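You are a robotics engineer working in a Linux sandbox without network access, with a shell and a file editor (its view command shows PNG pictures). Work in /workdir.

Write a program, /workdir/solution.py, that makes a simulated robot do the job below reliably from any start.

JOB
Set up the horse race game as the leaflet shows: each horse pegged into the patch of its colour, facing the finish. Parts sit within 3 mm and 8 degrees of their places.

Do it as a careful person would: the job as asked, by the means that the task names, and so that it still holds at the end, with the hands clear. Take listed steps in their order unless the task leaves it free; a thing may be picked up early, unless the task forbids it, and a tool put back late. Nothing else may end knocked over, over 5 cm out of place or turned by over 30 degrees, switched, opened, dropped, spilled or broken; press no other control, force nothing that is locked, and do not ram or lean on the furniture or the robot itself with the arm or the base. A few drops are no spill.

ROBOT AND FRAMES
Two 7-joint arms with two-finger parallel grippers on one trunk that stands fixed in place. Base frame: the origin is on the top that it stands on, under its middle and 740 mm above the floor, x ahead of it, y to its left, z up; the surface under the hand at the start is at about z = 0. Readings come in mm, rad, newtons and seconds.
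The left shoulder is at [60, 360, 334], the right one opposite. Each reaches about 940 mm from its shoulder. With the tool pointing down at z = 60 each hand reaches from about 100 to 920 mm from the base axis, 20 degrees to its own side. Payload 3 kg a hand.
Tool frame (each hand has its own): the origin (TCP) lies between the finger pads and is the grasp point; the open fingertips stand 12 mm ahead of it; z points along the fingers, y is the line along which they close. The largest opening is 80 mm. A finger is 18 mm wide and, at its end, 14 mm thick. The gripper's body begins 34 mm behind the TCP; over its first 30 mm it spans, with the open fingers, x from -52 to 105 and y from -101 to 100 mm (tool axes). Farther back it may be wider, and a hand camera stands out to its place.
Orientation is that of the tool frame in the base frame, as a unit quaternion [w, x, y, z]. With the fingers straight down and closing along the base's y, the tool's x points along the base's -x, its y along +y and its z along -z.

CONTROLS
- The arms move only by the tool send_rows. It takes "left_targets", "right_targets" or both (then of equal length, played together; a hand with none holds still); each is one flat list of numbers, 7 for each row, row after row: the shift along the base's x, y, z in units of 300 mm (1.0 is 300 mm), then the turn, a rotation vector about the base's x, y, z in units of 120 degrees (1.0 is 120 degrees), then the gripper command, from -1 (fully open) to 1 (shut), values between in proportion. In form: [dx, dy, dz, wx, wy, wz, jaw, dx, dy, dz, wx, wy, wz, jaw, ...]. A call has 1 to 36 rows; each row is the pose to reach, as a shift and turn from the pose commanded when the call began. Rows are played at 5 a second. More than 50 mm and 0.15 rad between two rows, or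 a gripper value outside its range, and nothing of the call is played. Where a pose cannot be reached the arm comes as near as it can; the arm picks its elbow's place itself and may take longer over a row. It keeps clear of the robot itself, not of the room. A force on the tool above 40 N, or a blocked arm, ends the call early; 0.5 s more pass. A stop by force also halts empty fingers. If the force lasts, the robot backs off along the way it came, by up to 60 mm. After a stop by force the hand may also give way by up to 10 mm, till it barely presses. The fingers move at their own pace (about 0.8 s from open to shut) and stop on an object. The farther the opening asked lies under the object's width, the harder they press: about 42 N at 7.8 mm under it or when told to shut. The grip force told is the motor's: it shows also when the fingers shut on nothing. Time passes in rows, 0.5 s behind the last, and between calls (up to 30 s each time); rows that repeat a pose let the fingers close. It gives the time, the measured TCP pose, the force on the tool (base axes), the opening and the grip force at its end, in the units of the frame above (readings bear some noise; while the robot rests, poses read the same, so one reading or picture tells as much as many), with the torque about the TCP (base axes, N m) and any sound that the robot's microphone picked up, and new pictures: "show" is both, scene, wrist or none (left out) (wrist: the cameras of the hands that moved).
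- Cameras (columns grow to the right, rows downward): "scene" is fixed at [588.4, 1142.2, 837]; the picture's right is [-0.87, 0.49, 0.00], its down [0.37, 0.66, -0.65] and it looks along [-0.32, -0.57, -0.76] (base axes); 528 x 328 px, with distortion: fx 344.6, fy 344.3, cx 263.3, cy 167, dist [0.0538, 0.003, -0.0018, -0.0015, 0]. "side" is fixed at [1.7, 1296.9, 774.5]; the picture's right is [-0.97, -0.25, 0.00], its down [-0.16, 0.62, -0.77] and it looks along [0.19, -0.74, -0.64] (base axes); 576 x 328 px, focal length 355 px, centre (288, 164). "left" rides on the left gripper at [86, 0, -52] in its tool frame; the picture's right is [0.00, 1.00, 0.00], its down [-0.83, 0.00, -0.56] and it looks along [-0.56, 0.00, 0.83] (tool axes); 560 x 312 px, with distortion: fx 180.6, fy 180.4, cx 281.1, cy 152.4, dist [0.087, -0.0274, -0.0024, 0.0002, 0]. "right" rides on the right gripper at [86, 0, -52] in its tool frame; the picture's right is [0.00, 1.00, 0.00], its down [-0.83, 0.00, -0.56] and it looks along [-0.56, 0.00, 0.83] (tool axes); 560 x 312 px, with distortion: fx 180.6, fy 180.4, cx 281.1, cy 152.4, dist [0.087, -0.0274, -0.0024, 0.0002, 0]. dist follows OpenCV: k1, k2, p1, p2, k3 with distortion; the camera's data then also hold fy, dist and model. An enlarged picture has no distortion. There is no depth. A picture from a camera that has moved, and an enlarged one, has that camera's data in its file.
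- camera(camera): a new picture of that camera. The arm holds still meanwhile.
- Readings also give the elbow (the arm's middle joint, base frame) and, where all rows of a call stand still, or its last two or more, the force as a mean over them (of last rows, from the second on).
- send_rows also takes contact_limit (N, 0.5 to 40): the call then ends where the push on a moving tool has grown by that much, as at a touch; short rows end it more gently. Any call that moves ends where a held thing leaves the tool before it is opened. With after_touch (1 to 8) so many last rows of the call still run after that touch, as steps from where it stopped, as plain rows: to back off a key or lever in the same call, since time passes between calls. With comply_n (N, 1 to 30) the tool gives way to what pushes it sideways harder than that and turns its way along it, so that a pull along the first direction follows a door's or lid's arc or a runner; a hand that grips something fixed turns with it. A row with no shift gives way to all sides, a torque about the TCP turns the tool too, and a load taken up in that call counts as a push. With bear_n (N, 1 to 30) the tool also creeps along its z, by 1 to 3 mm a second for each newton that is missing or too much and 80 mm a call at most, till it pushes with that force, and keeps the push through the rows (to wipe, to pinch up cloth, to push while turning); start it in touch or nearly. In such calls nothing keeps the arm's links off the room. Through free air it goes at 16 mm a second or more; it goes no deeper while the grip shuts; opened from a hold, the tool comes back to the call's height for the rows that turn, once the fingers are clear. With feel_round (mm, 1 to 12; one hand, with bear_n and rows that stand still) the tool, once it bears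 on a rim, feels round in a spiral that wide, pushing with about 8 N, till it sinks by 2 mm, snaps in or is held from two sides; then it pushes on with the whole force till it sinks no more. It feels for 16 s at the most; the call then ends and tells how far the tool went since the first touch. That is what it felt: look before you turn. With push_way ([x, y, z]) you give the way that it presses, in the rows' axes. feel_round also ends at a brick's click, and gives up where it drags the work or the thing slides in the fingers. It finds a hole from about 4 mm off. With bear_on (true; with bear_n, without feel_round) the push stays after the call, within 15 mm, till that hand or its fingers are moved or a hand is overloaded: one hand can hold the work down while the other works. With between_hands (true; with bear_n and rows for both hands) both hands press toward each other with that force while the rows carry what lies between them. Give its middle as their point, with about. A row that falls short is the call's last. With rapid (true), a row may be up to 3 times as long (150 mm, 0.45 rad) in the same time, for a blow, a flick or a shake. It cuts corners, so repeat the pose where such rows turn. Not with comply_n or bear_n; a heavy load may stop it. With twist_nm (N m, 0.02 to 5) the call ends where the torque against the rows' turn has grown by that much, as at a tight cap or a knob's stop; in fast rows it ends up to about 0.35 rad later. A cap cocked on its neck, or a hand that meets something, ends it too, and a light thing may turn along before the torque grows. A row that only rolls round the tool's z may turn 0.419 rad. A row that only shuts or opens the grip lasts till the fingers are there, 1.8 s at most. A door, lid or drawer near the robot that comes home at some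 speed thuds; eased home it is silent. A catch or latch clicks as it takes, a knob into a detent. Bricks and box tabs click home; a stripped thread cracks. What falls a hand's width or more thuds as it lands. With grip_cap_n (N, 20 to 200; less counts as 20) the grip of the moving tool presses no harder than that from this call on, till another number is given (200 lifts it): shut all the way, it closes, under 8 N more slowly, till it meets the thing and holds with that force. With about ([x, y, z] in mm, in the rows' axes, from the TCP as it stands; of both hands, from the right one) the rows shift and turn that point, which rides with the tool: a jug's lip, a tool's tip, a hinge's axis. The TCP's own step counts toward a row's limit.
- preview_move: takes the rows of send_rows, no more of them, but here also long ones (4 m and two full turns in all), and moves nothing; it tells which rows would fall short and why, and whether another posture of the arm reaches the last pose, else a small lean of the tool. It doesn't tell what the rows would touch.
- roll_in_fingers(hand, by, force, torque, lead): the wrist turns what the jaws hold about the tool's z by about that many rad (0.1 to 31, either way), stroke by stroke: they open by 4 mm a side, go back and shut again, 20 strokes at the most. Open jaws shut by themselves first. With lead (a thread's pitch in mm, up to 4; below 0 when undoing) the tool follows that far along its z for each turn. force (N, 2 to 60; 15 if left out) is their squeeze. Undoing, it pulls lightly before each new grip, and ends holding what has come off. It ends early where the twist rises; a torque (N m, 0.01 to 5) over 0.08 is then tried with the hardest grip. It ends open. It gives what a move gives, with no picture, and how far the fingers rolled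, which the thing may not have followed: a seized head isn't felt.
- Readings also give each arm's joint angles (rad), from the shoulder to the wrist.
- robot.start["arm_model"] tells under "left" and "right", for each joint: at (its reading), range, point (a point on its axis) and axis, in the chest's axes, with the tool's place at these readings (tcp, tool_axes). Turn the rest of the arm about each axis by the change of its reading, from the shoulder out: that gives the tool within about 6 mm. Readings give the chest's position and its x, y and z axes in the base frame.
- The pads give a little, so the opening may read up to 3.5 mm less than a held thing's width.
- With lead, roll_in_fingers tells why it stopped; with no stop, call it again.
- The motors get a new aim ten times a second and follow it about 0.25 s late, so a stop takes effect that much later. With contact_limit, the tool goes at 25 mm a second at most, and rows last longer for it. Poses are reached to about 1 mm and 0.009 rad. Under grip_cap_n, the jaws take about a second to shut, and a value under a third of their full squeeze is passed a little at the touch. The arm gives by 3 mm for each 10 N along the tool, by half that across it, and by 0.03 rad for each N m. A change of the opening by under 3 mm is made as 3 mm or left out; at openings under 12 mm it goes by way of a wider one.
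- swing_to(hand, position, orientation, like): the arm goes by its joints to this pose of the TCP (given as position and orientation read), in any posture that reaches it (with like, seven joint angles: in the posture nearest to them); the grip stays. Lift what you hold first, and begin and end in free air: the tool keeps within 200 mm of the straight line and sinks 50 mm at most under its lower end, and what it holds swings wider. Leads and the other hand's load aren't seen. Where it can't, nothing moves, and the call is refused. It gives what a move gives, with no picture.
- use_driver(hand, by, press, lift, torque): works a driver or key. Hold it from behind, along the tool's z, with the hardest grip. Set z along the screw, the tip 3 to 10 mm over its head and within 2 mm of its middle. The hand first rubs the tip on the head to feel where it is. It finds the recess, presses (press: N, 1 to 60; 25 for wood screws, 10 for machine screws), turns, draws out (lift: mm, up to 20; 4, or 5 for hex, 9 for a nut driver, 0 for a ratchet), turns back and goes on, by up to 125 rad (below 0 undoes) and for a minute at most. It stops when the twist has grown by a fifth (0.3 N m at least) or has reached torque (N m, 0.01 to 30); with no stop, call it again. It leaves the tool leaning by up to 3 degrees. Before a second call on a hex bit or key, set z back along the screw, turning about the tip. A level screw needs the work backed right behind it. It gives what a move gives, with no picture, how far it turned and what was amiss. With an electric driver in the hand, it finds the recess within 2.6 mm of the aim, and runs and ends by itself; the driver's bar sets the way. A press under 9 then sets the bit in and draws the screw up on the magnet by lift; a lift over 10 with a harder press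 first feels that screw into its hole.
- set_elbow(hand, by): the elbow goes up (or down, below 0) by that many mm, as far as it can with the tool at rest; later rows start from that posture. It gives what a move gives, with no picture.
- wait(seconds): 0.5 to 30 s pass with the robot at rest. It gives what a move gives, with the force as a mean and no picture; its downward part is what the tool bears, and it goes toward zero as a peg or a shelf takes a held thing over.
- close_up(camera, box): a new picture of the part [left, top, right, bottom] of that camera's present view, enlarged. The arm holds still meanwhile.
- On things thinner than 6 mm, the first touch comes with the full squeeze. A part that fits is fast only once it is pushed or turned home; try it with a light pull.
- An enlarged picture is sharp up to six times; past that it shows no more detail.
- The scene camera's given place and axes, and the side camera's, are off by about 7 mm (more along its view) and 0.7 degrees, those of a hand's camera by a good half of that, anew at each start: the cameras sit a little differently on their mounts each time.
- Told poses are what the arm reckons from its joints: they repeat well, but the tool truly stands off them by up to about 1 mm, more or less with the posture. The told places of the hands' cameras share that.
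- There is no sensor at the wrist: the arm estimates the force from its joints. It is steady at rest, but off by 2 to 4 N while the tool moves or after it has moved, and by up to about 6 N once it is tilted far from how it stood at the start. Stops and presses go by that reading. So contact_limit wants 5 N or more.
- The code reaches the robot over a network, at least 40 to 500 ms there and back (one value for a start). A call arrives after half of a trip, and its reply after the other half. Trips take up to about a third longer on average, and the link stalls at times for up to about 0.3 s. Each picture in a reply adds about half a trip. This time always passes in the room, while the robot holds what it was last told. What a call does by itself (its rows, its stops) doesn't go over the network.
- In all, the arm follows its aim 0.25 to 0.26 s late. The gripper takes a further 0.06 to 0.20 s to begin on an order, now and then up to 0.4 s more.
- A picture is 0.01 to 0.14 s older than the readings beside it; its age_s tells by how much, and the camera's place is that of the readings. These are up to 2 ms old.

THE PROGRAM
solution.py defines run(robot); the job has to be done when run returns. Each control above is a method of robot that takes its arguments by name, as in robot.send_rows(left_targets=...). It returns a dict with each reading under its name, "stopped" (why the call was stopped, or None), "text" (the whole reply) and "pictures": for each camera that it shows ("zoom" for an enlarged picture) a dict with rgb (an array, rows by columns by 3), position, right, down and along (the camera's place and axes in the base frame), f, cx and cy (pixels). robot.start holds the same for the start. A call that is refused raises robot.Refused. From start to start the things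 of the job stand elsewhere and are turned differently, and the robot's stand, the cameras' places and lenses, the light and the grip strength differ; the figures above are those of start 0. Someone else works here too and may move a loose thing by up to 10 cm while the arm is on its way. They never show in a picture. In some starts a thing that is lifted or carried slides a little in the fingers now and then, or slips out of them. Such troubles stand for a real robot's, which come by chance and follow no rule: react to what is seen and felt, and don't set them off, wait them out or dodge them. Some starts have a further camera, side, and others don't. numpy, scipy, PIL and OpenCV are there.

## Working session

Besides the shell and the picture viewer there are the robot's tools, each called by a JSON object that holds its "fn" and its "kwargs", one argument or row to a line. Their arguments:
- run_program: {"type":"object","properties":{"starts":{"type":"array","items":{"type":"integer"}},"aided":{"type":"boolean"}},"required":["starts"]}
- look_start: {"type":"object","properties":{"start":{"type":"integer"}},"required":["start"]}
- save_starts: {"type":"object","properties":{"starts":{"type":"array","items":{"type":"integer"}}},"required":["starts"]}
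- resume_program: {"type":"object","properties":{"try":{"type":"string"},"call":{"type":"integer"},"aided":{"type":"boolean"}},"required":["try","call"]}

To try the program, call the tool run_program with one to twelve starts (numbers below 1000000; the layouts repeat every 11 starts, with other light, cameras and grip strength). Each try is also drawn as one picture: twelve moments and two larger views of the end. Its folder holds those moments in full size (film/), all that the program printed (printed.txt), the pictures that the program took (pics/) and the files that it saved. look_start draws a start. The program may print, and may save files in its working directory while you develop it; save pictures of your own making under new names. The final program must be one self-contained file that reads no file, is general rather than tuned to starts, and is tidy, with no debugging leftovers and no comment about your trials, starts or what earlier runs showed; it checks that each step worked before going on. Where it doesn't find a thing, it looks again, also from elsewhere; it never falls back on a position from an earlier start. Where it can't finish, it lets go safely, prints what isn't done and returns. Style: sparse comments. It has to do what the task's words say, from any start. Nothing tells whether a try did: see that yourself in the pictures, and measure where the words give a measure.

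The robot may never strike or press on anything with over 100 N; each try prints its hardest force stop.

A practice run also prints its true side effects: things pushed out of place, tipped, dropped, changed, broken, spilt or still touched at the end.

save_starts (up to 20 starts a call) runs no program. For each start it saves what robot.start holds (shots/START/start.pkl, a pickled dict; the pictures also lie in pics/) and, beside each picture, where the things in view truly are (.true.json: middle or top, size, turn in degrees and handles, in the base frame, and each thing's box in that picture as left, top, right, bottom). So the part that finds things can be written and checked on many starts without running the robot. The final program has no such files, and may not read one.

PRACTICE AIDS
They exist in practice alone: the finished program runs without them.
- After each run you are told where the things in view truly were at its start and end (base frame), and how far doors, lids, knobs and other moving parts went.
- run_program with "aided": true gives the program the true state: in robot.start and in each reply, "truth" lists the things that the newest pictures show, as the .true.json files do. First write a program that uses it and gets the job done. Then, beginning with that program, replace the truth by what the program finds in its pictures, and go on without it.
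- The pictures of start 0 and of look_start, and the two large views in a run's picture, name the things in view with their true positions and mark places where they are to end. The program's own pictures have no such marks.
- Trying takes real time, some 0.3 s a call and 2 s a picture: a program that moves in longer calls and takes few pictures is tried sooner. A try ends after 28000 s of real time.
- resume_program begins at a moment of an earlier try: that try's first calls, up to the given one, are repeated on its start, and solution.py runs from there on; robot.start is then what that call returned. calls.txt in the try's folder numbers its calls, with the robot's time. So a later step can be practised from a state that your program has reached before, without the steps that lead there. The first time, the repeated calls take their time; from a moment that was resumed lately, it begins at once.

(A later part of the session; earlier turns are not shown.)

```bash
cd /workdir; cut -c1-210 runs/015_start3/log.txt | head -150
```

```text
   1    0.0    4    search board [(0.66, 340, 12, 11), (0.61, 327, 234, 11), (0.57, 340, 12, 11), (0.47, 330, 230, 11), (0.39, 351, -150, 11)]
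   2    0.0    9    search board [(0.87, 332, 47, 11), (0.87, 332, 47, 11), (0.57, 320, 42, 11), (0.49, 331, 48, 11), (0.38, 324, 81, 11)]
   2    0.0    9 glimpse 0.87 (array([332. ,  46.7]), -86)
  10   18.9   10 tour [array([331. , 343.1, 354.4])]
  10   18.9   13    search board [(1.03, 336, 36, 10), (1.03, 336, 36, 10), (1.03, 336, 36, 10), (0.49, 335, 37, 10), (0.47, 342, -59, 11)]
  10   18.9   13 board 1 [335.5  35.7  20.7] -86.1
  18   37.8   14 align left True [ 0.1  2.  -1.5  0.3 -0.2 -0.2] [333.9  36.6  20.7] -86.1
  31   63.9   15 align right True [-1.9 -5.3  8.2  0.1 -0.1  0.3] [332.7  36.5  20.8] -86.1
  74   96.7   18 tour [array([243.3,  54.5, 367.1]), array([423.2, -64.1, 345.5]), array([331.7, 207.9, 345.3]), array([ 373.2, -190.6,  366.5]), array([ 397.1, -128.7,  366.7]), array([331.2, -36.5, 345.1])]
  74   96.7   18    search leaflet [(0.67, 543, 15, 44), (0.67, 543, 15, 44), (0.48, 535, 18, 44), (0.41, 554, 27, 44)]
  74   96.7   20    search block [(1.2, 325, 329, 10), (1.2, 325, 329, 10), (1.2, 325, 329, 10), (0.73, 308, 347, 10), (0.63, 332, -266, 10)]
  74   96.7   21    search block [(0.94, 322, -247, 10), (0.94, 322, -247, 10), (0.94, 322, -247, 10), (0.75, 309, 351, 10), (0.71, 364, 296, 10)]
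  74   96.7   27    search beam [(0.94, 354, -354, 13), (0.8, 304, -358, 13), (0.79, 357, -360, 8), (0.78, 389, -352, 13), (0.59, 306, -364, 8)]
  74   96.7   31    search post [(0.95, 414, -200, 58), (0.82, 414, -248, 58), (0.78, 413, -200, 68), (0.57, 414, -248, 68), (0.53, 205, 489, 8)]
  74   96.7   32    search cup [(0.74, 514, -275, 25), (0.57, 520, -278, 25), (0.55, 277, 512, 12), (0.54, 344, 167, 34), (0.51, 339, 166, 34)]
  74   96.7   44    search fence [(0.96, 314, -247, 30), (0.96, 314, -248, 30), (0.93, 224, -247, 30), (0.89, 110, -206, 20), (0.71, 93, -127, 20)]
  74   96.7   45    search purple horse [(1.1, 59, 175, 25), (0.78, 59, 175, 25), (0.51, 64, 178, 25), (0.43, 64, 177, 25)]
  74   96.7   47    search orange horse [(1.1, 498, 295, 25), (0.82, 498, 296, 25), (0.75, 498, 296, 25), (0.67, 495, 296, 25)]
  74   96.7   52    search black horse [(1.05, 438, 501, 25), (1.03, 438, 501, 25), (0.74, 439, 501, 25), (0.57, 440, 498, 25), (0.45, 64, 178, 25)]
  74   96.7   54    search red horse [(1.06, 214, 466, 25), (1.06, 214, 466, 25), (0.89, 214, 466, 25), (0.58, 219, 469, 25)]
  74   96.7   56    search blue horse [(1.08, 456, 277, 25), (0.79, 456, 276, 25), (0.77, 456, 275, 25), (0.55, 457, 285, 25), (0.46, 477, 287, 6)]
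  74   96.7   57    search yellow horse [(1.01, 279, 501, 25), (0.81, 279, 501, 25), (0.69, 280, 500, 25), (0.67, 278, 502, 25)]
  74   96.7   57 stock; missing [] True
  74   96.7   57 ===  yellow horse [-132.   18.    0.]
  74   96.7   58  plan yellow horse [279.4 501.2  24.7] 1.0 [l c0.8 tilt15 roll-0 at[ 0.  0. 22.] w10+14] [l c0.2 tilt15 roll0 at[ 0.  0. 22.] w10+7]
  74   96.7   58   pick
  79  136.1   58     fit inspect horse 0.68 [ 0.5  0.5 -0.1  0.   0.  -0.6] yaw 73.8 tilt 0.0 | true [-0.9  0.3  0.5] yaw 74.0 tilt 0
  80  139.6   58    rows l 4 [278.7 502.   31.8] F [ 0.6 -0.1 -0.6] w 24.0 None
  81  141.0   58    closed True 10.0 10
  83  142.3   58     fit gauge horse 0.77 [-0.  -0.2  0.4 -0.1  0.2 -0.1] yaw 73.9 tilt 0.2 | true [-1.2  0.5  0.6] yaw 74.0 tilt 0
  83  142.3   58  plan yellow horse [279.  501.7  84.5] 0.2 [l c0.2 tilt15 roll0 at[ 0.  0. 22.] w11+7]
  83  142.3   58   place
  85  147.0   58     fit gauge horse 0.80 [-0.4 -0.   0.4 -0.1  0.1  0. ] yaw -86.4 tilt 0.2 | true [-0.6 -0.7  1.3] yaw -86.0 tilt 0
  85  147.0   58     fit aim board 0.83 [ 0.8  0.3 -0.4  0.1  0.2  0. ] yaw -86.1 tilt 0.1 | true [-0.6 -0.8  1.6] yaw -86.0 tilt 0
  86  149.8   58    rows l 2 [342.2 168.9  62.3] F [-0.6 -1.4 -1. ] w 10.0 None
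  87  149.8   58     fit gauge horse 0.80 [ 0.6 -0.  -0.3  0.   0.6  0.1] yaw -85.9 tilt 0.6 | true [-0.8 -0.7  1.4] yaw -86.0 tilt 0
  87  149.8   58     fit aim board 0.85 [ 0.6  0.3 -0.3  0.1  0.3  0. ] yaw -86.1 tilt 0.0 | true [-0.4 -0.8  1.5] yaw -86.0 tilt 0
  88  152.0   58    rows l 7 [341.2 169.6  53.3] F [-0.2 -1.2  0.2] w 10.0 stopped in row 5 (left hand): the force on the tool changed 
  88  152.0   58    height 10.4 [-0.6  0.7 10.3]
  88  152.0   58    height 10.4 [-0.6  0.7 10.3]
  89  153.1   58    rows l 1 [341.8 168.6  61.7] F [ 0.9 -2.3 -0.6] w 10.0 None
  90  153.1   58     fit gauge horse 0.80 [ 0.1 -0.  -0.  -0.   0.1  0. ] yaw -86.4 tilt 0.2 | true [-0.5 -1.2  0.9] yaw -86.0 tilt 1
  90  153.1   58     fit aim board 0.85 [0.5 0.3 0.  0.  0.3 0. ] yaw -86.1 tilt 0.0 | true [-0.3 -0.8  1.2] yaw -86.0 tilt 0
  91  155.7   58    rows l 7 [341.4 169.5  43.9] F [-0.1 -0.7  0.9] w 10.0 stopped in row 7 (left hand): the force on the tool changed 
  91  155.7   58    height 0.9 [-0.2  0.5  0.9]
  91  155.7   58    height 0.9 [-0.2  0.5  0.9]
  94  158.2   59     fit inspect horse 0.69 [ 1.   0.1  0.1 -0.   0.1  0. ] yaw -86.1 tilt 0.2 | true [-0.7 -0.5  1.6] yaw -86.0 tilt 0
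  94  158.2   59 ===  blue horse [-68.  54.   0.]
  94  158.2   59  plan blue horse [456.2 276.6  24.7] 2.1 [l c1.3 tilt0 roll-0 at[10.  0. 28.] w10+14] [l c0.0 tilt0 roll0 at[10.  0. 28.] w10+7]
  94  158.2   59   pick
  97  164.1   59     fit inspect horse 0.67 [ 2.3  0.6  0.1 -0.  -0.   0.5] yaw 89.8 tilt 0.0 | true [-1.5 -0.2  0.3] yaw 90.0 tilt 0
  98  167.6   59    rows l 4 [458.1 287.5  38.3] F [-0.5 -0.7 -0.6] w 24.0 None
  99  168.9   59    closed True 10.0 10
 101  170.2   59     fit gauge horse 0.79 [-0.1 -0.   0.8 -0.7 -0.  -0.3] yaw 89.8 tilt 0.7 | true [-0.9  0.5  1.6] yaw 90.0 tilt 0
 101  170.2   59  plan blue horse [457.7 278.   83.2] 0.0 [l c0.0 tilt0 roll-0 at[10.  0. 29.] w11+7]
 101  170.2   59   place
 103  175.0   59     fit gauge horse 0.80 [-0.4 -0.1  0.4  0.1 -0.3  0.2] yaw -86.2 tilt 0.5 | true [-1.2  0.   1.8] yaw -86.0 tilt 1
 103  175.0   59     fit aim board 0.82 [ 0.8 -0.  -0.2  0.   0.2  0. ] yaw -86.1 tilt 0.1 | true [-0.6 -0.5  1.4] yaw -86.0 tilt 0
 104  177.8   59    rows l 2 [382.1  98.   69.1] F [ 1.2 -1.1 -0.4] w 10.0 None
 105  177.8   59     fit gauge horse 0.80 [ 0.2  0.1 -0.1 -0.   0.2 -0. ] yaw -86.2 tilt 0.3 | true [-1.2 -0.3  1.5] yaw -86.0 tilt 1
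 105  177.8   59     fit aim board 0.82 [ 0.9 -0.1 -0.1  0.   0.2 -0. ] yaw -86.1 tilt 0.1 | true [-0.7 -0.4  1.3] yaw -86.0 tilt 0
 106  180.6   59    rows l 7 [383.1  97.4  50.4] F [ 0.  -1.2 -0.1] w 10.0 stopped in row 7 (left hand): the force on the tool changed 
 106  180.6   59    height 0.3 [ 0.3 -0.2  0.3]
 106  180.6   59    height 0.3 [ 0.3 -0.2  0.3]
 109  183.1   60     fit inspect horse 0.78 [ 1.2 -0.3 -0.   0.  -0.1 -0.1] yaw -86.2 tilt 0.4 | true [-1.2  0.4  1.4] yaw -86.0 tilt 0
 109  183.1   60 ===  red horse [-132.   90.    0.]
 109  183.1   60  plan red horse [214.3 465.6  24.6] 2.0 [l c2.0 tilt0 roll-0 at[ 0.  0. 22.] w10+14] [l c0.0 tilt0 roll0 at[ 0.  0. 22.] w10+7]
 109  183.1   60   pick
 110  184.9   60 HALT in pick the left arm has no way there
 110  184.9   60  plan red horse [214.3 465.6  24.6] 2.0 [l c1.7 tilt15 roll-0 at[ 0.  0. 22.] w10+14] [l c0.4 tilt15 roll0 at[ 0.  0. 22.] w10+7]
 110  184.9   60   pick
 114  191.3   60     fit inspect horse 0.80 [-0.  -0.7 -0.5 -0.  -0.  -0.4] yaw -81.0 tilt 0.1 | true [-0.3  0.1  0.8] yaw -81.0 tilt 0
 115  194.8   60    rows l 4 [213.9 464.2  31.7] F [ 0.7  0.7 -0.4] w 24.0 None
 116  195.9   60    closed True 10.0 10
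 118  197.2   60     fit gauge horse 0.77 [ 0.2 -0.3  0.7  0.  -0.2  0.1] yaw -81.3 tilt 0.6 | true [-1.   0.5  1.4] yaw -81.0 tilt 1
 118  197.2   60  plan red horse [214.  465.2  83.7] 0.3 [l c0.3 tilt15 roll0 at[ 0.  0. 23.] w11+7]
 118  197.2   60   place
 119  197.2   61   REFUSED swing_to left [406.  712.  237.6] it found no way there; nothing moved
 123  206.7   61     fit gauge horse 0.78 [-0.3 -0.   0.2  0.  -0.1  0. ] yaw -86.2 tilt 0.5 | true [-0.7  0.9  1.5] yaw -86.0 tilt 1
 123  206.7   61     fit aim board 0.75 [ 0.7 -0.6 -0.5  0.   0.2  0.1] yaw -86.0 tilt 0.1 | true [-0.5  0.1  1.7] yaw -86.0 tilt 0
 124  209.6   61    rows l 2 [413.7 174.   62.3] F [ 0.1  0.1 -0.8] w 10.0 None
 125  209.6   61     fit gauge horse 0.73 [ 0.1  0.  -0.1 -0.1 -0.1  0.1] yaw -86.2 tilt 0.2 | true [-0.4  0.7  1.7] yaw -86.0 tilt 0
 125  209.6   61     fit aim board 0.70 [ 0.5 -0.4 -0.3  0.1  0.3  0. ] yaw -86.1 tilt 0.1 | true [-0.3 -0.1  1.5] yaw -86.0 tilt 0
 126  212.4   61    rows l 7 [413.3 173.2  43.5] F [ 0.1  0.  -0.7] w 10.0 stopped in row 7 (left hand): the force on the tool changed 
 126  212.4   61    height 0.2 [-0.2 -0.3  0.2]
 126  212.4   61    height 0.2 [-0.2 -0.3  0.2]
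 129  214.9   61     fit inspect horse 0.78 [ 0.8 -0.4 -0.   0.   0.   0.4] yaw -85.7 tilt 0.3 | true [-1.3  0.2  1.2] yaw -86.0 tilt 0
 129  214.9   61 ===  black horse [-68. -90.   0.]
 129  214.9   61  plan black horse [438.1 501.5  24.7] 0.3 [l c0.1 tilt15 roll0 at[ 0.  0. 22.] w10+14] [l c0.2 tilt15 roll0 at[ 0.  0. 22.] w10+7]
 129  214.9   61   pick
 132  220.1   61     fit inspect horse 0.67 [ 1.4  3.5 -0.3 -0.1 -0.  -0.8] yaw -157.8 tilt 0.1 | true [-1.5 -1.   0.6] yaw -158.0 tilt 0
 133  223.7   61    rows l 4 [438.2 504.3  31.6] F [-0.7  0.3 -0.8] w 24.0 None
 134  224.8   61    closed True 10.0 10
 136  226.1   61     fit gauge horse 0.77 [-0.1 -0.2  0.8 -0.  -0.5 -0.1] yaw -157.5 tilt 0.6 | true [-0.7 -0.1  1.7] yaw -157.0 tilt 0
 136  226.1   61  plan black horse [438.5 504.9  83.2] 0.2 [l c0.2 tilt15 roll0 at[ 0.  0. 23.] w11+7]
 136  226.1   61   place
 139  232.4   62     fit gauge horse 0.74 [-0.1  0.   0.1 -0.2  0.1  0. ] yaw -86.4 tilt 0.3 | true [-0.4 -0.   2. ] yaw -86.0 tilt 0
 139  232.4   62     fit aim board 0.85 [ 1.   0.2 -0.   0.1  0.2  0. ] yaw -86.1 tilt 0.1 | true [-0.8 -0.7  1.2] yaw -86.0 tilt 0
 140  235.2   62    rows l 2 [237.8  97.6  62.4] F [ 0.2 -2.1 -0.8] w 10.0 None
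 141  235.2   62     fit gauge horse 0.74 [ 0.6 -0.  -0.2  0.1  0.6  0.1] yaw -86.0 tilt 0.6 | true [-1.  -0.5  1.1] yaw -86.0 tilt 0
 141  235.2   62     fit aim board 0.87 [ 1.   0.1 -0.   0.1  0.2  0. ] yaw -86.1 tilt 0.1 | true [-0.8 -0.6  1.2] yaw -86.0 tilt 0
 142  237.4   62    rows l 7 [238.7  97.3  52.6] F [ 0.  -1.3  0.5] w 10.0 stopped in row 5 (left hand): the force on the tool changed 
 142  237.4   62    height 9.9 [ 0.6 -0.   9.8]
 142  237.4   62    height 9.9 [ 0.6 -0.   9.8]
 143  238.5   62    rows l 1 [238.   97.9  62.1] F [ 0.6 -1.9 -0.5] w 10.0 None
 144  238.5   62     fit gauge horse 0.74 [ 0.2 -0.  -0.1  0.1  0.4  0. ] yaw -86.0 tilt 0.4 | true [-0.7 -0.9  1.4] yaw -86.0 tilt 0
 144  238.5   62     fit aim board 0.86 [0.9 0.1 0.1 0.1 0.1 0. ] yaw -86.1 tilt 0.2 | true [-0.7 -0.6  1.1] yaw -86.0 tilt 0
 145  240.6   62    rows l 7 [238.9  96.8  53.4] F [ 0.3 -1.1 -0.3] w 10.0 stopped in row 5 (left hand): the force on the tool changed 
 145  240.6   62    height 10.6 [ 0.4 -0.5 10.6]
 145  240.6   62    height 10.6 [ 0.4 -0.5 10.6]
 146  241.7   62    rows l 1 [237.9  97.   62. ] F [ 0.9 -2.5  0.2] w 10.0 None
 147  241.7   62     fit gauge horse 0.74 [-0.  -0.   0.   0.1  0.2  0.1] yaw -86.5 tilt 0.4 | true [-0.7 -1.   1.6] yaw -86.0 tilt 1
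 147  241.7   62     fit aim board 0.87 [ 0.8 -0.1  0.   0.1  0.2  0. ] yaw -86.1 tilt 0.1 | true [-0.6 -0.4  1.2] yaw -86.0 tilt 0
 148  243.8   62    rows l 7 [240.9  96.8  53.6] F [ 0.3 -1.4  0.2] w 10.0 stopped in row 5 (left hand): the force on the tool changed 
 148  243.8   62    height 10.8 [ 0.5 -0.2 10.7]
 148  243.8   62    height 10.8 [ 0.5 -0.2 10.7]
 149  244.9   62    rows l 1 [239.8  97.4  61.5] F [ 0.5 -1.5 -1.2] w 10.0 None
 150  244.9   62     fit gauge horse 0.75 [ 0.   0.  -0.  -0.   0.2  0. ] yaw -86.0 tilt 0.4 | true [-0.4 -0.3  1.7] yaw -86.0 tilt 0
 150  244.9   62     fit aim board 0.86 [ 0.6  0.   0.   0.1 -0.   0. ] yaw -86.1 tilt 0.3 | true [-0.4 -0.5  1.2] yaw -86.0 tilt 0
 151  247.0   62    rows l 7 [236.6  96.9  53.3] F [ 1.  -1.4  0. ] w 10.0 stopped in row 5 (left hand): the force on the tool changed 
 151  247.0   62    height 11.2 [ 0.4 -0.4 11.1]
 151  247.0   62    height 11.2 [ 0.4 -0.4 11.1]
 152  248.0   62    rows l 1 [235.8  97.2  61.1] F [ 0.5 -1.5 -1.1] w 10.0 None
 153  248.0   62     fit gauge horse 0.75 [ 0.   0.  -0.  -0.   0.2 -0.1] yaw -86.5 tilt 0.2 | true [-0.3 -1.   1.2] yaw -86.0 tilt 1
 153  248.0   62     fit aim board 0.87 [ 1.  -0.1  0.1  0.1  0.2  0. ] yaw -86.1 tilt 0.1 | true [-0.8 -0.4  1.1] yaw -86.0 tilt 0
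 154  250.2   62    rows l 7 [239.2  99.   53.2] F [ 0.5 -2.1 -0.7] w 10.0 stopped in row 5 (left hand): the force on the tool changed 
 154  250.2   62    height 10.8 [ 0.5 -0.1 10.6]
 154  250.2   62    height 10.8 [ 0.5 -0.1 10.6]
 155  251.3   62    rows l 1 [238.9  99.4  61.2] F [ 0.3 -2.1 -1.4] w 10.0 None
 156  251.3   63     fit gauge horse 0.75 [-0.  -0.  -0.1 -0.  -0.1  0. ] yaw -86.0 tilt 0.5 | true [-0.7 -0.2  1.2] yaw -86.0 tilt 1
 156  251.3   63     fit aim board 0.87 [ 1.  -0.2  0.1  0.1  0.1  0. ] yaw -86.1 tilt 0.2 | true [-0.8 -0.3  1.1] yaw -86.0 tilt 0
 157  253.4   63    rows l 7 [238.   95.2  53.1] F [ 0.7 -1.6 -0.2] w 10.0 stopped in row 5 (left hand): the force on the tool changed 
 157  253.4   63    height 10.6 [-0.5  0.2 10.4]
 157  253.4   63    height 10.6 [-0.5  0.2 10.4]
 158  254.7   63 HALT in place the black horse did not go in
 158  254.7   63  plan black horse [237.5  96.1 106. ] 0.2 [l c0.2 tilt14 roll0 at[ 1.  0. 22.] w11+7]
 158  254.7   63   place
 160  255.9   63     fit gauge horse 0.74 [-0.4  0.1  0.1 -0.3 -0.  -0.1] yaw -86.0 tilt 0.7 | true [-1.  -0.4  1.7] yaw -86.0 tilt 0
 160  255.9   63     fit aim board 0.85 [ 0.7 -0.2 -0.   0.   0.2 -0. ] yaw -86.1 tilt 0.1 | true [-0.5 -0.3  1.2] yaw -86.0 tilt 0
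 161  258.7   63    rows l 2 [238.4  97.8  60.8] F [ 0.2 -1.  -0.9] w 10.0 None
 162  258.7   63     fit gauge horse 0.75 [ 0.4 -0.  -0.1  0.2  0.4  0. ] yaw -86.4 tilt 0.3 | true [-1.1 -0.8  1.3] yaw -86.0 tilt 0
 162  258.7   63     fit aim board 0.87 [ 0.9 -0.   0.1  0.1  0.2  0. ] yaw -86.1 tilt 0.1 | true [-0.7 -0.5  1.1] yaw -86.0 tilt 0
 163  260.9   63    rows l 7 [238.7  96.9  52.5] F [ 0.5 -1.6 -0.7] w 10.0 stopped in row 5 (left hand): the force on the tool changed 
 163  260.9   63    height 10.2 [ 0.3 -0.2 10. ]
 163  260.9   63    height 10.2 [ 0.3 -0.2 10. ]
 164  261.9   63    rows l 1 [238.4  97.2  61.7] F [ 0.  -1.7 -1.8] w 10.0 None
 165  261.9   63     fit gauge horse 0.73 [ 0.1 -0.1 -0.   0.1  0.   0.1] yaw -86.0 tilt 0.4 | true [-1.2 -1.   1.9] yaw -86.0 tilt 1
 165  261.9   63     fit aim board 0.86 [ 0.9 -0.1 -0.2  0.1  0.2  0. ] yaw -86.1 tilt 0.2 | true [-0.7 -0.4  1.4] yaw -86.0 tilt 0
 166  264.1   63    rows l 7 [238.3  97.4  52. ] F [ 0.1 -1.8 -0.3] w 10.0 stopped in row 5 (left hand): the force on the tool changed 
 166  264.1   63    height 9.6 [-0.2  0.3  9.4]
```

View /workdir/runs/015_start3/film.png

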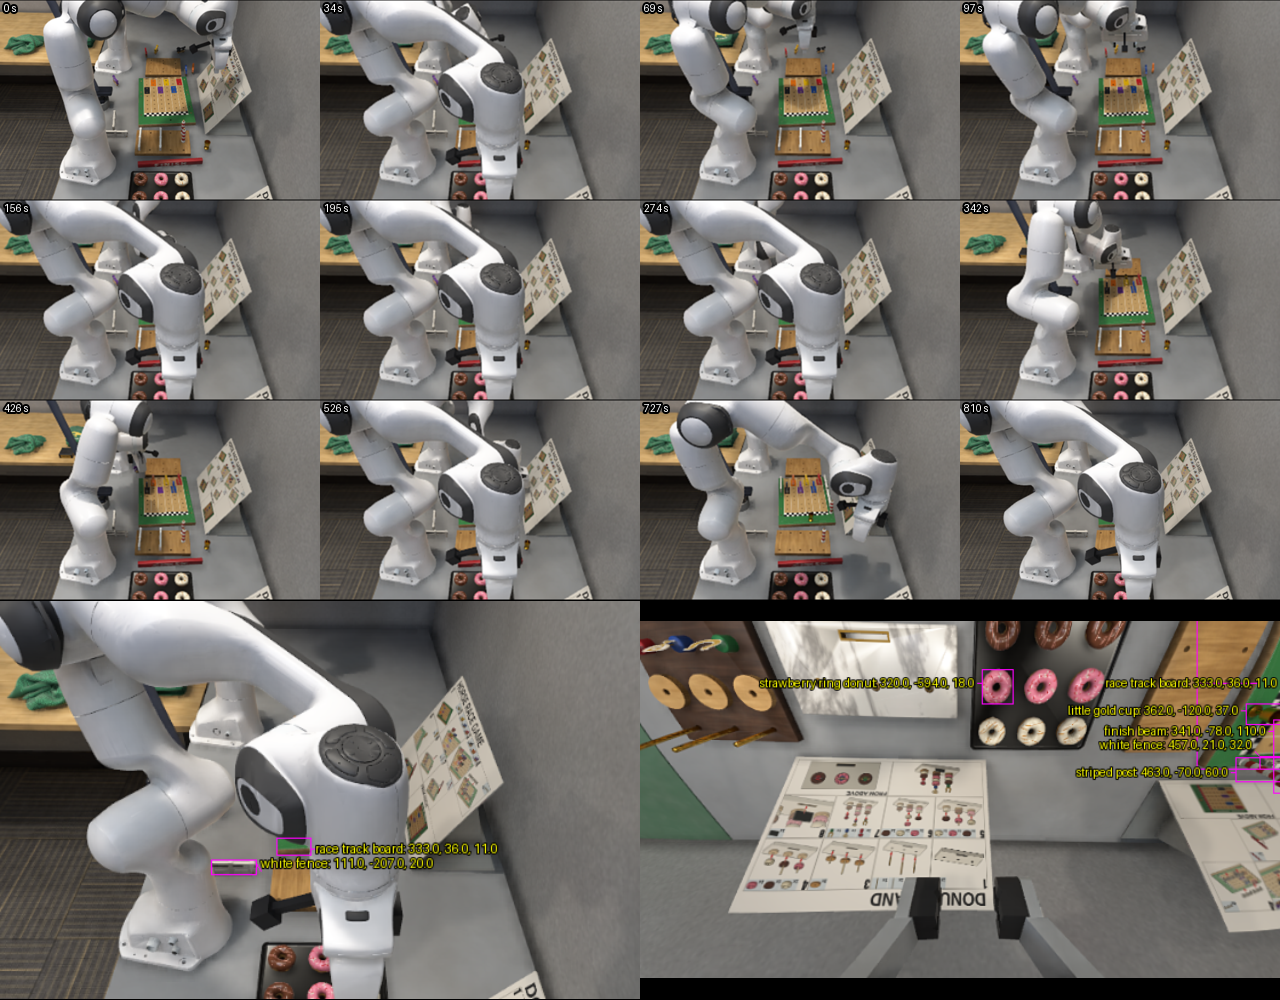

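```bash
cd /workdir; ls -la --time-style=full-iso runs/015_start3/ | head -12; ls runs/015_start3/pics | wc -l; cut -c1-190 runs/015_start3/log.txt | sed -n '150,$p' | grep -v "fit gauge\|fit aim\|rows . [12] " | uniq | sed 's/stopped in row/st/; s/(.* hand).*//' | head -230
```

```text
total 44632
drwxr-xr-x  4 agent agent     4096 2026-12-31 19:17:39.016750046 +0000 .
drwxr-xr-x 27 agent agent     4096 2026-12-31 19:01:04.920713712 +0000 ..
-rw-r--r--  1 agent agent    10885 1970-01-01 00:00:00.000000000 +0000 calls.txt
drwxr-xr-x  2 agent agent     4096 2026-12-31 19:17:38.768750037 +0000 film
-rw-r--r--  1 agent agent  1596965 1970-01-01 00:00:00.000000000 +0000 film.png
-rw-r--r--  1 agent agent    60126 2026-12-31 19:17:20.620749373 +0000 log.txt
drwxr-xr-x  2 agent agent    12288 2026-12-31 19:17:17.688853007 +0000 pics
-rw-r--r--  1 agent agent      722 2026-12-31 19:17:20.620749373 +0000 printed.txt
-rw-r--r--  1 agent agent 43903583 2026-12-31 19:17:20.612749373 +0000 rec.pkl
-rw-r--r--  1 agent agent    92374 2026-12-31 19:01:04.927580428 +0000 solution.py
350
 166  264.1   63    height 9.6 [-0.2  0.3  9.4]
 169  267.4   63    rows l 7 [240.6  97.2  53.1] F [-0.5 -1.3  1.4] w 10.0 st 5 
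 169  267.4   63    height 10.6 [ 0.1  0.1 10.5]
 172  270.6   63    rows l 7 [236.8  97.4  53. ] F [-0.5 -1.7  0.6] w 10.0 st 5 
 172  270.6   63    height 10.5 [ 0.3  0.1 10.5]
 175  274.0   63    rows l 7 [238.5  99.4  52.9] F [ 0.  -2.   0.5] w 10.0 st 5 
 175  274.0   63    height 10.7 [ 0.   0.  10.6]
 178  277.1   64    rows l 7 [238.6  94.8  53.2] F [ 0.6 -1.3 -0.1] w 10.0 st 5 
 178  277.1   64    height 10.6 [ 0.1 -0.8 10.6]
 179  278.5   64 HALT in place the black horse did not go in
 179  278.5   64  plan black horse [238.4  96.4 105.9] 0.3 [l c0.3 tilt13 roll0 at[ 0.  0. 22.] w11+7]
 179  278.5   64   place
 184  285.3   64    rows l 7 [238.4  97.4  43.1] F [ 0.2 -2.7 -0.9] w 10.0 st 7 
 184  285.3   64    height 0.6 [-0.1  0.1  0.5]
 187  287.9   64     fit inspect horse 0.76 [ 1.  -0.5  0.3  0.  -0.1  0.3] yaw -85.8 tilt 0.4 | true [-1.3  0.3  1.8] yaw -86.0 tilt 0
 187  287.9   64 ===  orange horse [-132.  -54.    0.]
 187  287.9   64  plan orange horse [498.4 294.8  24.7] 0.5 [r c0.3 tilt15 roll-0 at[-0. -0. 22.] w10+14] [r c0.2 tilt15 roll-0 at[-0. -0. 22.] w10+7]
 187  287.9   64   pick
 194  303.2   65     fit inspect horse 0.59 [ 0.8  0.8 -0.7 -0.   0.   0.1] yaw -97.0 tilt 0.0 | true [0.8 0.4 1. ] yaw -97.0 tilt 0
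 195  307.5   65    rows r 4 [500.1 296.1  30.3] F [ 0.5 -0.8 -0.1] w 24.2 None
 196  308.8   65    closed True 10.0 10
 198  310.1   65  plan orange horse [498.9 295.6  83.4] 0.2 [r c0.2 tilt15 roll-0 at[-0.  0. 22.] w11+7]
 198  310.1   65   place
 204  319.6   66    rows r 7 [269.9 166.5  44.3] F [-0.7 -2.1  1.2] w 10.0 st 7 
 204  319.6   66    height 4.1 [-0.2  0.5  4. ]
 205  321.2   66    rows r 4 [269.9 166.2  44. ] F [-0.7 -2.4  2.7] w 10.0 st 4 
 205  321.2   66    height 3.9 [-0.2  0.2  3.7]
 208  325.2   66    rows r 7 [270.1 166.4  44.1] F [-0.3 -1.1  1.3] w 10.0 st 7 
 208  325.2   66    height 3.7 [-0.2  0.1  3.7]
 209  326.7   66    rows r 4 [270.1 166.3  44.2] F [-1.3 -1.9  2.6] w 10.0 st 4 
 209  326.7   66    height 4.0 [-0.2 -0.   3.8]
 212  330.1   66    rows r 7 [272.8 166.6  53.4] F [ 0.5 -1.3  1.9] w 10.0 st 4 
 212  330.1   66    height 12.8 [ 0.5  0.7 12.7]
 215  333.2   66    rows r 7 [269.6 166.5  50.5] F [ 2.5 -1.1  1.1] w 10.0 st 5 
 215  333.2   66    height 9.8 [1.3 0.5 9.7]
 218  336.4   66    rows r 7 [270.6 167.4  53. ] F [ 0.6 -1.2  1.3] w 10.0 st 4 
 218  336.4   66    height 12.4 [ 0.6 -0.3 12.3]
 221  339.5   66    rows r 7 [271.  164.2  52.8] F [ 1.  -1.3  0.5] w 10.0 st 5 
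 221  339.5   66    height 13.0 [ 1.3  0.4 12.7]
 222  340.8   66 HALT in place the orange horse did not go in
 222  340.8   66  plan orange horse [269.5 162.3 108.4] 0.3 [r c0.3 tilt11 roll-0 at[-1.  1. 20.] w11+7]
 222  340.8   66   place
 227  347.5   66    rows r 7 [269.6 166.3  43.5] F [ 1.  -1.7  0.7] w 10.0 st 7 
 227  347.5   66    height 3.2 [-0.4  0.   3.1]
 228  349.2   66    rows r 4 [269.6 166.1  43.4] F [ 1.9 -2.1  0.4] w 10.0 st 4 
 228  349.2   66    height 3.1 [-0.4 -0.2  3. ]
 231  353.2   67    rows r 7 [270.  166.3  43.4] F [-1.  -1.8  1.8] w 10.0 st 7 
 231  353.2   67    height 3.0 [0.1 0.3 3. ]
 232  354.8   67    rows r 3 [269.9 166.2  43.3] F [ 0.1 -1.2  1.1] w 10.0 st 3 
 232  354.8   67    height 2.9 [-0.   0.2  2.9]
 235  358.3   67    rows r 7 [271.9 166.6  52.8] F [ 0.1 -1.   0.1] w 10.0 st 5 
 235  358.3   67    height 12.3 [-0.   0.4 12.2]
 238  361.4   67    rows r 7 [268.2 167.   52.6] F [-0.2 -0.6  1.7] w 10.0 st 5 
 238  361.4   67    height 12.2 [ 0.1  0.8 12. ]
 241  364.5   67    rows r 7 [270.2 168.5  52.6] F [ 0.4 -1.1  0. ] w 10.0 st 5 
 241  364.5   67    height 11.7 [-0.1  0.7 11.7]
 244  367.6   67    rows r 7 [270.5 164.2  52.6] F [ 1.1 -2.   1. ] w 10.0 st 5 
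 244  367.6   67    height 11.9 [-0.   0.1 11.7]
 245  368.9   67 HALT in place the orange horse did not go in
 245  368.9   67  plan orange horse [269.5 162.9 107.1] 0.3 [r c0.3 tilt11 roll-0 at[-1.  1. 20.] w11+7]
 245  368.9   67   place
 250  375.8   67    rows r 7 [269.7 166.2  43. ] F [ 0.2 -1.5  3.6] w 10.0 st 7 
 250  375.8   67    height 2.7 [-0.4 -0.   2.6]
 251  377.4   67    rows r 3 [269.8 166.1  42.9] F [-1.2 -1.5  3.8] w 10.0 st 3 
 251  377.4   67    height 2.6 [-0.3 -0.1  2.5]
 254  380.9   67    rows r 7 [271.  167.3  52.7] F [ 0.7 -1.4  2.5] w 10.0 st 5 
 254  380.9   67    height 12.4 [ 1.2  1.3 12.2]
 257  384.0   68    rows r 7 [272.1 166.2  52.8] F [ 1.3 -1.3  0.9] w 10.0 st 5 
 257  384.0   68    height 12.3 [ 0.1 -0.1 12.2]
 260  387.1   68    rows r 7 [268.6 166.7  51.9] F [ 1.7 -2.   0.9] w 10.0 st 5 
 260  387.1   68    height 11.5 [ 0.4  0.8 11.3]
 263  390.2   68    rows r 7 [270.6 168.8  52.7] F [1.2 0.3 1.1] w 10.0 st 5 
 263  390.2   68    height 12.1 [ 0.4  0.6 12. ]
 266  393.4   68    rows r 7 [270.3 164.5  52.5] F [ 0.  -0.3  1.4] w 10.0 st 5 
 266  393.4   68    height 12.0 [ 0.3  0.4 11.9]
 267  394.7   68 HALT in place the orange horse did not go in
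 267  394.7   68  plan orange horse [269.2 162.3 107. ] 0.4 [r c0.4 tilt11 roll-0 at[-1.  1. 20.] w11+7]
 267  394.7   68   place
 272  402.1   68    rows r 7 [269.8 166.   42.5] F [0.1 0.3 2.2] w 10.0 st 7 
 272  402.1   68    height 1.8 [-0.3 -0.3  1.7]
 275  404.5   68     fit inspect horse 0.61 [-0.6  0.6  0.1 -0.   0.1 -1.1] yaw -87.2 tilt 0.2 | true [ 0.8 -0.1  1.9] yaw -87.0 tilt 0
 275  404.5   68 ===  purple horse [-68. -18.   0.]
 275  404.5   69  plan purple horse [ 58.8 175.4  24.7] 0.8 [r c0.4 tilt15 roll0 at[ 0.  0. 22.] w10+14] [r c0.4 tilt15 roll0 at[ 0.  0. 22.] w10+7]
 275  404.5   69   pick
 276  406.3   69 HALT in pick the right arm has no way there
 276  406.3   70  plan purple horse [ 58.8 175.4  24.7] 0.9 [r c0.5 tilt15 roll0 at[ 0.  0. 22.] w10+14] [r c0.4 tilt15 roll0 at[ 0.  0. 22.] w10+7]
 276  406.3   70   pick
 277  408.2   70 HALT in pick the right arm has no way there
 277  408.2   71  plan purple horse [ 58.8 175.4  24.7] 0.9 [r c0.5 tilt15 roll0 at[ 0.  0. 22.] w10+14] [r c0.4 tilt15 roll0 at[ 0.  0. 22.] w10+7]
 277  408.2   71   pick
 278  410.1   71 HALT in pick the right arm has no way there
 278  410.1   72  plan purple horse [ 58.8 175.4  24.7] 0.9 [r c0.6 tilt15 roll0 at[ 0.  0. 22.] w10+14] [r c0.3 tilt15 roll0 at[ 0.  0. 22.] w10+7]
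 278  410.1   72   pick
 282  415.7   72     fit inspect horse 0.72 [-0.8  0.  -0.6  0.  -0.  -0.3] yaw 122.9 tilt 0.0 | true [ 1.  -0.5  0.9] yaw 123.0 tilt 0
 283  419.2   72    rows r 4 [ 58.4 175.5  31.6] F [ 0.9 -1.3  1.2] w 24.0 None
 284  420.5   72    closed True 10.0 10
 286  421.8   72  plan purple horse [ 57.8 175.5  82.8] 0.3 [r c0.3 tilt15 roll-0 at[-1. -0. 23.] w11+7]
 286  421.8   72   place
 292  433.5   72    rows r 7 [310.3 103.2  52.6] F [ 0.1 -1.7  1.8] w 10.0 st 5 
 292  433.5   72    height 9.1 [0.3 0.1 9.1]
 295  437.4   73    rows r 7 [310.3 103.7  44.4] F [ 2.5 -2.5  1.1] w 10.0 st 7 
 295  437.4   73    height -0.4 [ 0.5 -0.5 -0.4]
 298  439.8   73     fit inspect horse 0.68 [ 0.  -0.7 -0.1 -0.   0.  -0.7] yaw -86.8 tilt 0.3 | true [-0.1  0.6  1.8] yaw -87.0 tilt 0
 298  439.8   73 ===  fence [-104.  122.    0.]
 298  439.8   74  plan fence [ 314.  -247.4   30. ] 1.0 [l c0.4 tilt15 roll0 at[24.  0. 25.] w8+14] [l c0.3 tilt15 roll0 at[24.  0. 25.] w8+7]
 298  439.8   74   pick
 304  452.5   74   REFUSED swing_to left [ 314.1 -271.4  105. ] it found no way there; nothing moved
 306  454.3   74   REFUSED swing_to left [ 314.1 -271.4  105. ] it found no way there; nothing moved
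 309  461.0   74     fit inspect fence 0.72 [ 2.  -0.1 -0.1  0.  -0.  -0.4] yaw -90.2 tilt 0.0 | true [-1.  -0.5  0.1] yaw -90.0 tilt 0
 310  464.5   74    rows l 4 [ 314.9 -271.4   44.5] F [-0.5 -1.5 -0.2] w 22.0 None
 311  465.6   74    closed True 7.2 8
 313  466.9   74  plan fence [ 314.5 -247.1   88.6] 0.2 [l c0.2 tilt15 roll0 at[24.  0. 26.] w8+7]
 313  466.9   74   place
 319  476.4   75    rows l 7 [449.4 125.1  55.7] F [-0.6 -0.7 -0.1] w 7.2 st 5 
 319  476.4   75    height 9.2 [0.4 0.1 8.9]
 322  480.4   75    rows l 7 [449.3 124.9  46.9] F [ 0.5 -2.3  0. ] w 7.2 st 7 
 322  480.4   75    height 0.4 [ 0.3  0.2 -0.2]
 325  482.8   75     fit inspect fence 0.76 [ 0.8  0.6 -0.1  0.  -0.  -0.3] yaw -86.4 tilt 0.4 | true [-1.1 -1.1  0.8] yaw -86.0 tilt 0
 325  482.8   75 ===  fence [ 24. 122.   0.]
 325  482.8   76  plan fence [ 224.  -246.9   30. ] 0.7 [l c0.1 tilt0 roll-0 at[-24.   0.  25.] w8+14] [l c0.3 tilt0 roll0 at[-24.   0.  25.] w8+7]
 325  482.8   76   pick
 328  487.5   76     fit inspect fence 0.71 [ 1.7 -0.  -0.4  0.1  0.  -0. ] yaw -90.1 tilt 0.1 | true [-0.7 -1.1  0.4] yaw -90.0 tilt 0
 329  491.1   76    rows l 4 [ 224.4 -223.6   45. ] F [-0.3 -0.5 -0.6] w 22.2 None
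 330  492.4   76    closed True 7.2 8
 332  493.7   76  plan fence [ 224.9 -248.7   88.2] 0.3 [l c0.3 tilt0 roll0 at[-25.   0.  26.] w8+7]
 332  493.7   76   place
 337  501.2   76    rows l 7 [455.4  44.7  56.5] F [-0.5 -0.9 -0.2] w 7.2 st 5 
 337  501.2   76    height 9.6 [ 1.  -0.2  9.6]
 340  504.5   77    rows l 7 [454.7  45.2  56.5] F [ 0.  -0.2  0.2] w 7.2 st 5 
 340  504.5   77    height 9.8 [0.1 0.5 9.4]
 343  507.8   77    rows l 7 [456.3  45.1  57.2] F [ 0.6 -0.4 -1. ] w 7.2 st 5 
 343  507.8   77    height 10.5 [-0.6  0.5 10.3]
 346  511.0   77    rows l 7 [452.7  44.9  56.9] F [ 0.   0.5 -0.5] w 7.2 st 5 
 346  511.0   77    height 10.1 [ 0.1  0.  10. ]
 349  514.3   77    rows l 7 [455.3  46.2  55.9] F [-0.4 -1.6 -1.9] w 7.2 st 5 
 349  514.3   77    height 9.5 [ 0.7 -0.7  9.1]
 352  517.7   77    rows l 8 [454.9  42.2  56.9] F [-0.8 -0.4  0.7] w 7.2 st 6 
 352  517.7   77    height 10.7 [ 0.3 -0.7 10.7]
 353  519.0   77 HALT in place the fence did not go in
 353  519.0   77  plan fence [455.5  18.4 100.6] 0.3 [l c0.3 tilt1 roll0 at[-24.   0.  26.] w8+7]
 353  519.0   77   place
 358  525.5   77    rows l 7 [455.   45.2  55.5] F [-0.2 -0.1 -0.3] w 7.2 st 6 
 358  525.5   77    height 9.0 [0.4 0.2 8.8]
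 361  528.9   77    rows l 7 [454.6  45.4  54.7] F [-0.7 -0.1 -0.8] w 7.2 st 6 
 361  528.9   77    height 8.6 [-0.1  0.6  8.2]
 364  532.2   78    rows l 7 [457.   44.9  57. ] F [ 0.5 -0.7 -0.6] w 7.2 st 5 
 364  532.2   78    height 10.6 [ 0.3 -0.1 10.5]
 367  535.5   78    rows l 7 [453.2  44.7  56.6] F [-0.1 -1.3 -0.8] w 7.2 st 5 
 367  535.5   78    height 10.2 [ 0.4 -0.4 10. ]
 370  539.3   78    rows l 7 [455.   46.1  46.9] F [-1.  -1.   0.6] w 7.2 st 7 
 370  539.3   78    height 0.6 [ 0.4 -0.7  0.2]
 373  541.8   78     fit inspect fence 0.67 [ 1.3  1.1 -0.1  0.1  0.  -0.1] yaw -86.2 tilt 0.3 | true [-0.3 -0.9  0.6] yaw -86.0 tilt 0
 373  541.8   78 ===  fence [-104. -122.    0.]
 373  541.8   79  plan fence [  92.8 -127.2   19.9] 1.5 [l c0.1 tilt0 roll0 at[24.  0. 19.] w8+14] [l c1.4 tilt0 roll-0 at[24.  0. 19.] w8+7]
 373  541.8   79   pick
 375  544.2   79   REFUSED swing_to left [  90.9 -103.3   88.9] it found no way there; nothing moved
 377  546.8   79   REFUSED swing_to left [  90.9 -103.3   88.9] it found no way there; nothing moved
 379  548.6   79   REFUSED swing_to left [  90.9 -103.3   88.9] it found no way there; nothing moved
 382  554.2   79     fit inspect fence 0.64 [ 1.5  0.2 -0.4 -0.   0.   0.1] yaw -85.2 tilt 0.2 | true [-1.3 -1.   0.5] yaw 95.0 tilt 0
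 383  557.8   79    rows l 4 [  91.  -103.2   27.7] F [ 0.4 -1.2 -0.6] w 22.2 None
 384  559.1   79    closed True 8.0 8
 386  560.4   79  plan fence [  93.3 -126.1   78.6] 1.3 [l c1.3 tilt0 roll-0 at[24.  0. 19.] w9+7]
 386  560.4   79   place
 388  565.1   80   REFUSED swing_to left [201.9 156.  144.2] it found no way there; nothing moved
 389  565.1   80   REFUSED swing_to left [290.6  55.3 140.1] it found no way there; nothing moved
 397  578.3   80    rows l 7 [202.2 157.   39.9] F [ 0.3  0.3 -1.3] w 8.0 st 7 
 397  578.3   80    height 0.6 [-0.3  0.1  0.2]
 400  580.7   80     fit inspect fence 0.74 [ 1.6  0.3  0.6  0.   0.  -0.2] yaw -86.3 tilt 0.3 | true [-1.5 -0.3  1.4] yaw 94.0 tilt 0
 400  580.7   80 ===  fence [  24. -122.    0.]
 400  580.7   81  plan fence [ 110.1 -206.    20. ] 0.6 [l c0.3 tilt15 roll-0 at[24.  0. 19.] w8+14] [l c0.4 tilt15 roll0 at[24.  0. 19.] w8+7]
 400  580.7   81   pick
 402  582.9   81   REFUSED swing_to left [ 134.1 -206.2   89. ] it found no way there; nothing moved
 404  585.8   81   REFUSED swing_to left [ 134.1 -206.2   89. ] it found no way there; nothing moved
 406  587.6   81   REFUSED swing_to left [ 134.1 -206.2   89. ] it found no way there; nothing moved
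 408  589.0   81   REFUSED swing_to left [ 134.1 -206.2   89. ] it found no way there; nothing moved
 409  589.0   81 HALT in pick the left arm has no way there
 409  589.0   82  plan fence [ 110.1 -206.    20. ] 0.6 [l c0.3 tilt15 roll0 at[-24.   0.  19.] w8+14] [l c0.4 tilt15 roll-0 at[-24.   0.  19.] w8+7]
 409  589.0   82   pick
 411  591.1   82   REFUSED swing_to left [ 134.1 -206.2   89. ] it found no way there; nothing moved
 415  598.4   82   REFUSED swing_to left [ 134.1 -206.2   89. ] it found no way there; nothing moved
 417  600.5   82   REFUSED swing_to left [ 134.1 -206.2   89. ] it found no way there; nothing moved
 419  602.1   82   REFUSED swing_to left [ 134.1 -206.2   89. ] it found no way there; nothing moved
 420  602.1   82 HALT in pick the left arm has no way there
 420  602.1   83  plan fence [ 110.1 -206.    20. ] 0.7 [l c0.3 tilt15 roll-0 at[24.  0. 19.] w8+14] [l c0.4 tilt15 roll0 at[24.  0. 19.] w8+7]
 420  602.1   83   pick
 422  604.2   83   REFUSED swing_to left [ 134.1 -206.2   89. ] it found no way there; nothing moved
 424  607.5   83   REFUSED swing_to left [ 134.1 -206.2   89. ] it found no way there; nothing moved
 426  609.6   83   REFUSED swing_to left [ 134.1 -206.2   89. ] it found no way there; nothing moved
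 427  609.6   83 HALT in pick the left arm has no way there
 427  609.6   84  plan fence [ 110.1 -206.    20. ] 0.7 [l c0.3 tilt15 roll0 at[-24.   0.  19.] w8+14] [l c0.4 tilt15 roll-0 at[-24.   0.  19.] w8+7]
 427  609.6   84   pick
 429  611.7   84   REFUSED swing_to left [ 134.1 -206.2   89. ] it found no way there; nothing moved
 431  614.5   84   REFUSED swing_to left [ 134.1 -206.2   89. ] it found no way there; nothing moved
 433  614.5   84   REFUSED swing_to left [ 134.1 -206.2   89. ] it found no way there; nothing moved
 434  614.5   84 HALT in pick the left arm has no way there
 434  614.5   85  plan fence [ 110.1 -206.    20. ] 0.8 [l c0.4 tilt15 roll-0 at[24.  0. 19.] w8+14] [l c0.4 tilt15 roll0 at[24.  0. 19.] w8+7]
 434  614.5   85   pick
 437  619.2   85   REFUSED swing_to left [ 134.1 -206.2   89. ] it found no way there; nothing moved
 438  619.2   85   REFUSED swing_to left [ 133.9 -190.2   87.2] it found no way there; nothing moved
 440  619.2   85   REFUSED swing_to left [ 133.9 -190.2  132.2] it found no way there; nothing moved
 443  627.5   85   REFUSED swing_to left [ 134.1 -206.2   89. ] it found no way there; nothing moved
 444  627.5   85   REFUSED swing_to left [ 129.7 -194.7  100.6] it found no way there; nothing moved
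 445  627.5   85 HALT in pick the left arm has no way there
 445  627.5   86  plan fence [ 110.1 -206.    20. ] 0.8 [l c0.4 tilt15 roll0 at[-24.   0.  19.] w8+14] [l c0.4 tilt15 roll-0 at[-24.   0.  19.] w8+7]
 445  627.5   86   pick
 447  629.8   86   REFUSED swing_to left [ 134.1 -206.2   89. ] it found no way there; nothing moved
 449  632.9   86   REFUSED swing_to left [ 134.1 -206.2   89. ] it found no way there; nothing moved
 450  632.9   86   REFUSED swing_to left [ 128.5 -199.1  112.5] it found no way there; nothing moved
 453  640.9   86   REFUSED swing_to left [ 134.1 -206.2   89. ] it found no way there; nothing moved
 454  640.9   86   REFUSED swing_to left [ 130.1 -198.8   92.8] it found no way there; nothing moved
 457  647.7   86   REFUSED swing_to left [ 134.1 -206.2   89. ] it found no way there; nothing moved
 458  647.7   86   REFUSED swing_to left [ 131.4 -197.6   81.3] it found no way there; nothing moved
 461  654.1   86   REFUSED swing_to left [ 134.1 -206.2   89. ] it found no way there; nothing moved
 462  654.1   86   REFUSED swing_to left [ 133.4 -196.1   75.1] it found no way there; nothing moved
 463  654.1   86 HALT in pick the left arm has no way there
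 463  654.1   86 ===  cup [158.  18.   0.]
 463  654.1   87  plan cup [ 514.  -274.8   25. ] 0.0 [r c0.0 tilt0 roll-0 at[-0.  0. 32.] w26+14] [r c0.0 tilt0 roll-0 at[-0.  0. 32.] w26+7]
 463  654.1   87   pick
 469  668.7   88     fit inspect cup 0.63 [ 1.7 -0.3 -1.3  0.   0.  -0. ] yaw 0.0 tilt 0.0 | true [0.3 0.1 1.3] yaw 66.0 tilt 0
 470  672.3   88    rows r 4 [ 515.6 -275.5   40.7] F [ 1.1 -0.1  1.2] w 40.0 None
 471  673.4   88    closed True 24.5 25.6
 473  674.7   88  plan cup [ 516.9 -276.7   83.3] 0.0 [r c0.0 tilt1 roll-0 at[-2. -0. 33.] w26+7]
 473  674.7   88   place
 479  687.6   88    rows r 7 [ 362.1 -119.9   52.5] F [ 0.  -0.5  0.6] w 24.5 st 7 
 479  687.6   88    height -0.0 [-0.1  0.1 -0.1]
 482  690.1   88     fit inspect cup 0.72 [-0.1 -0.2 -0.5  0.1  0.   0. ] yaw -86.1 tilt 0.3 | true [0.8 0.1 1.4] yaw -67.0 tilt 0
 482  690.1   88 ===  post [116. 122.   0.]
 482  690.1   93  plan post [ 413.5 -199.7   58. ] 0.0 [r c0.0 tilt0 roll-0 at[-0.  0. 57.] w14+14] [r c0.0 tilt0 roll0 at[-0.  0. 57.] w14+7]
 482  690.1   93   pick
 485  699.0   93     fit inspect post 0.61 [ 0.7 -0.7 -0.5  0.1 -0.1  0. ] yaw -0.0 tilt 0.1 | true [0.8 0.3 0.5] yaw -90.0 tilt 0
```

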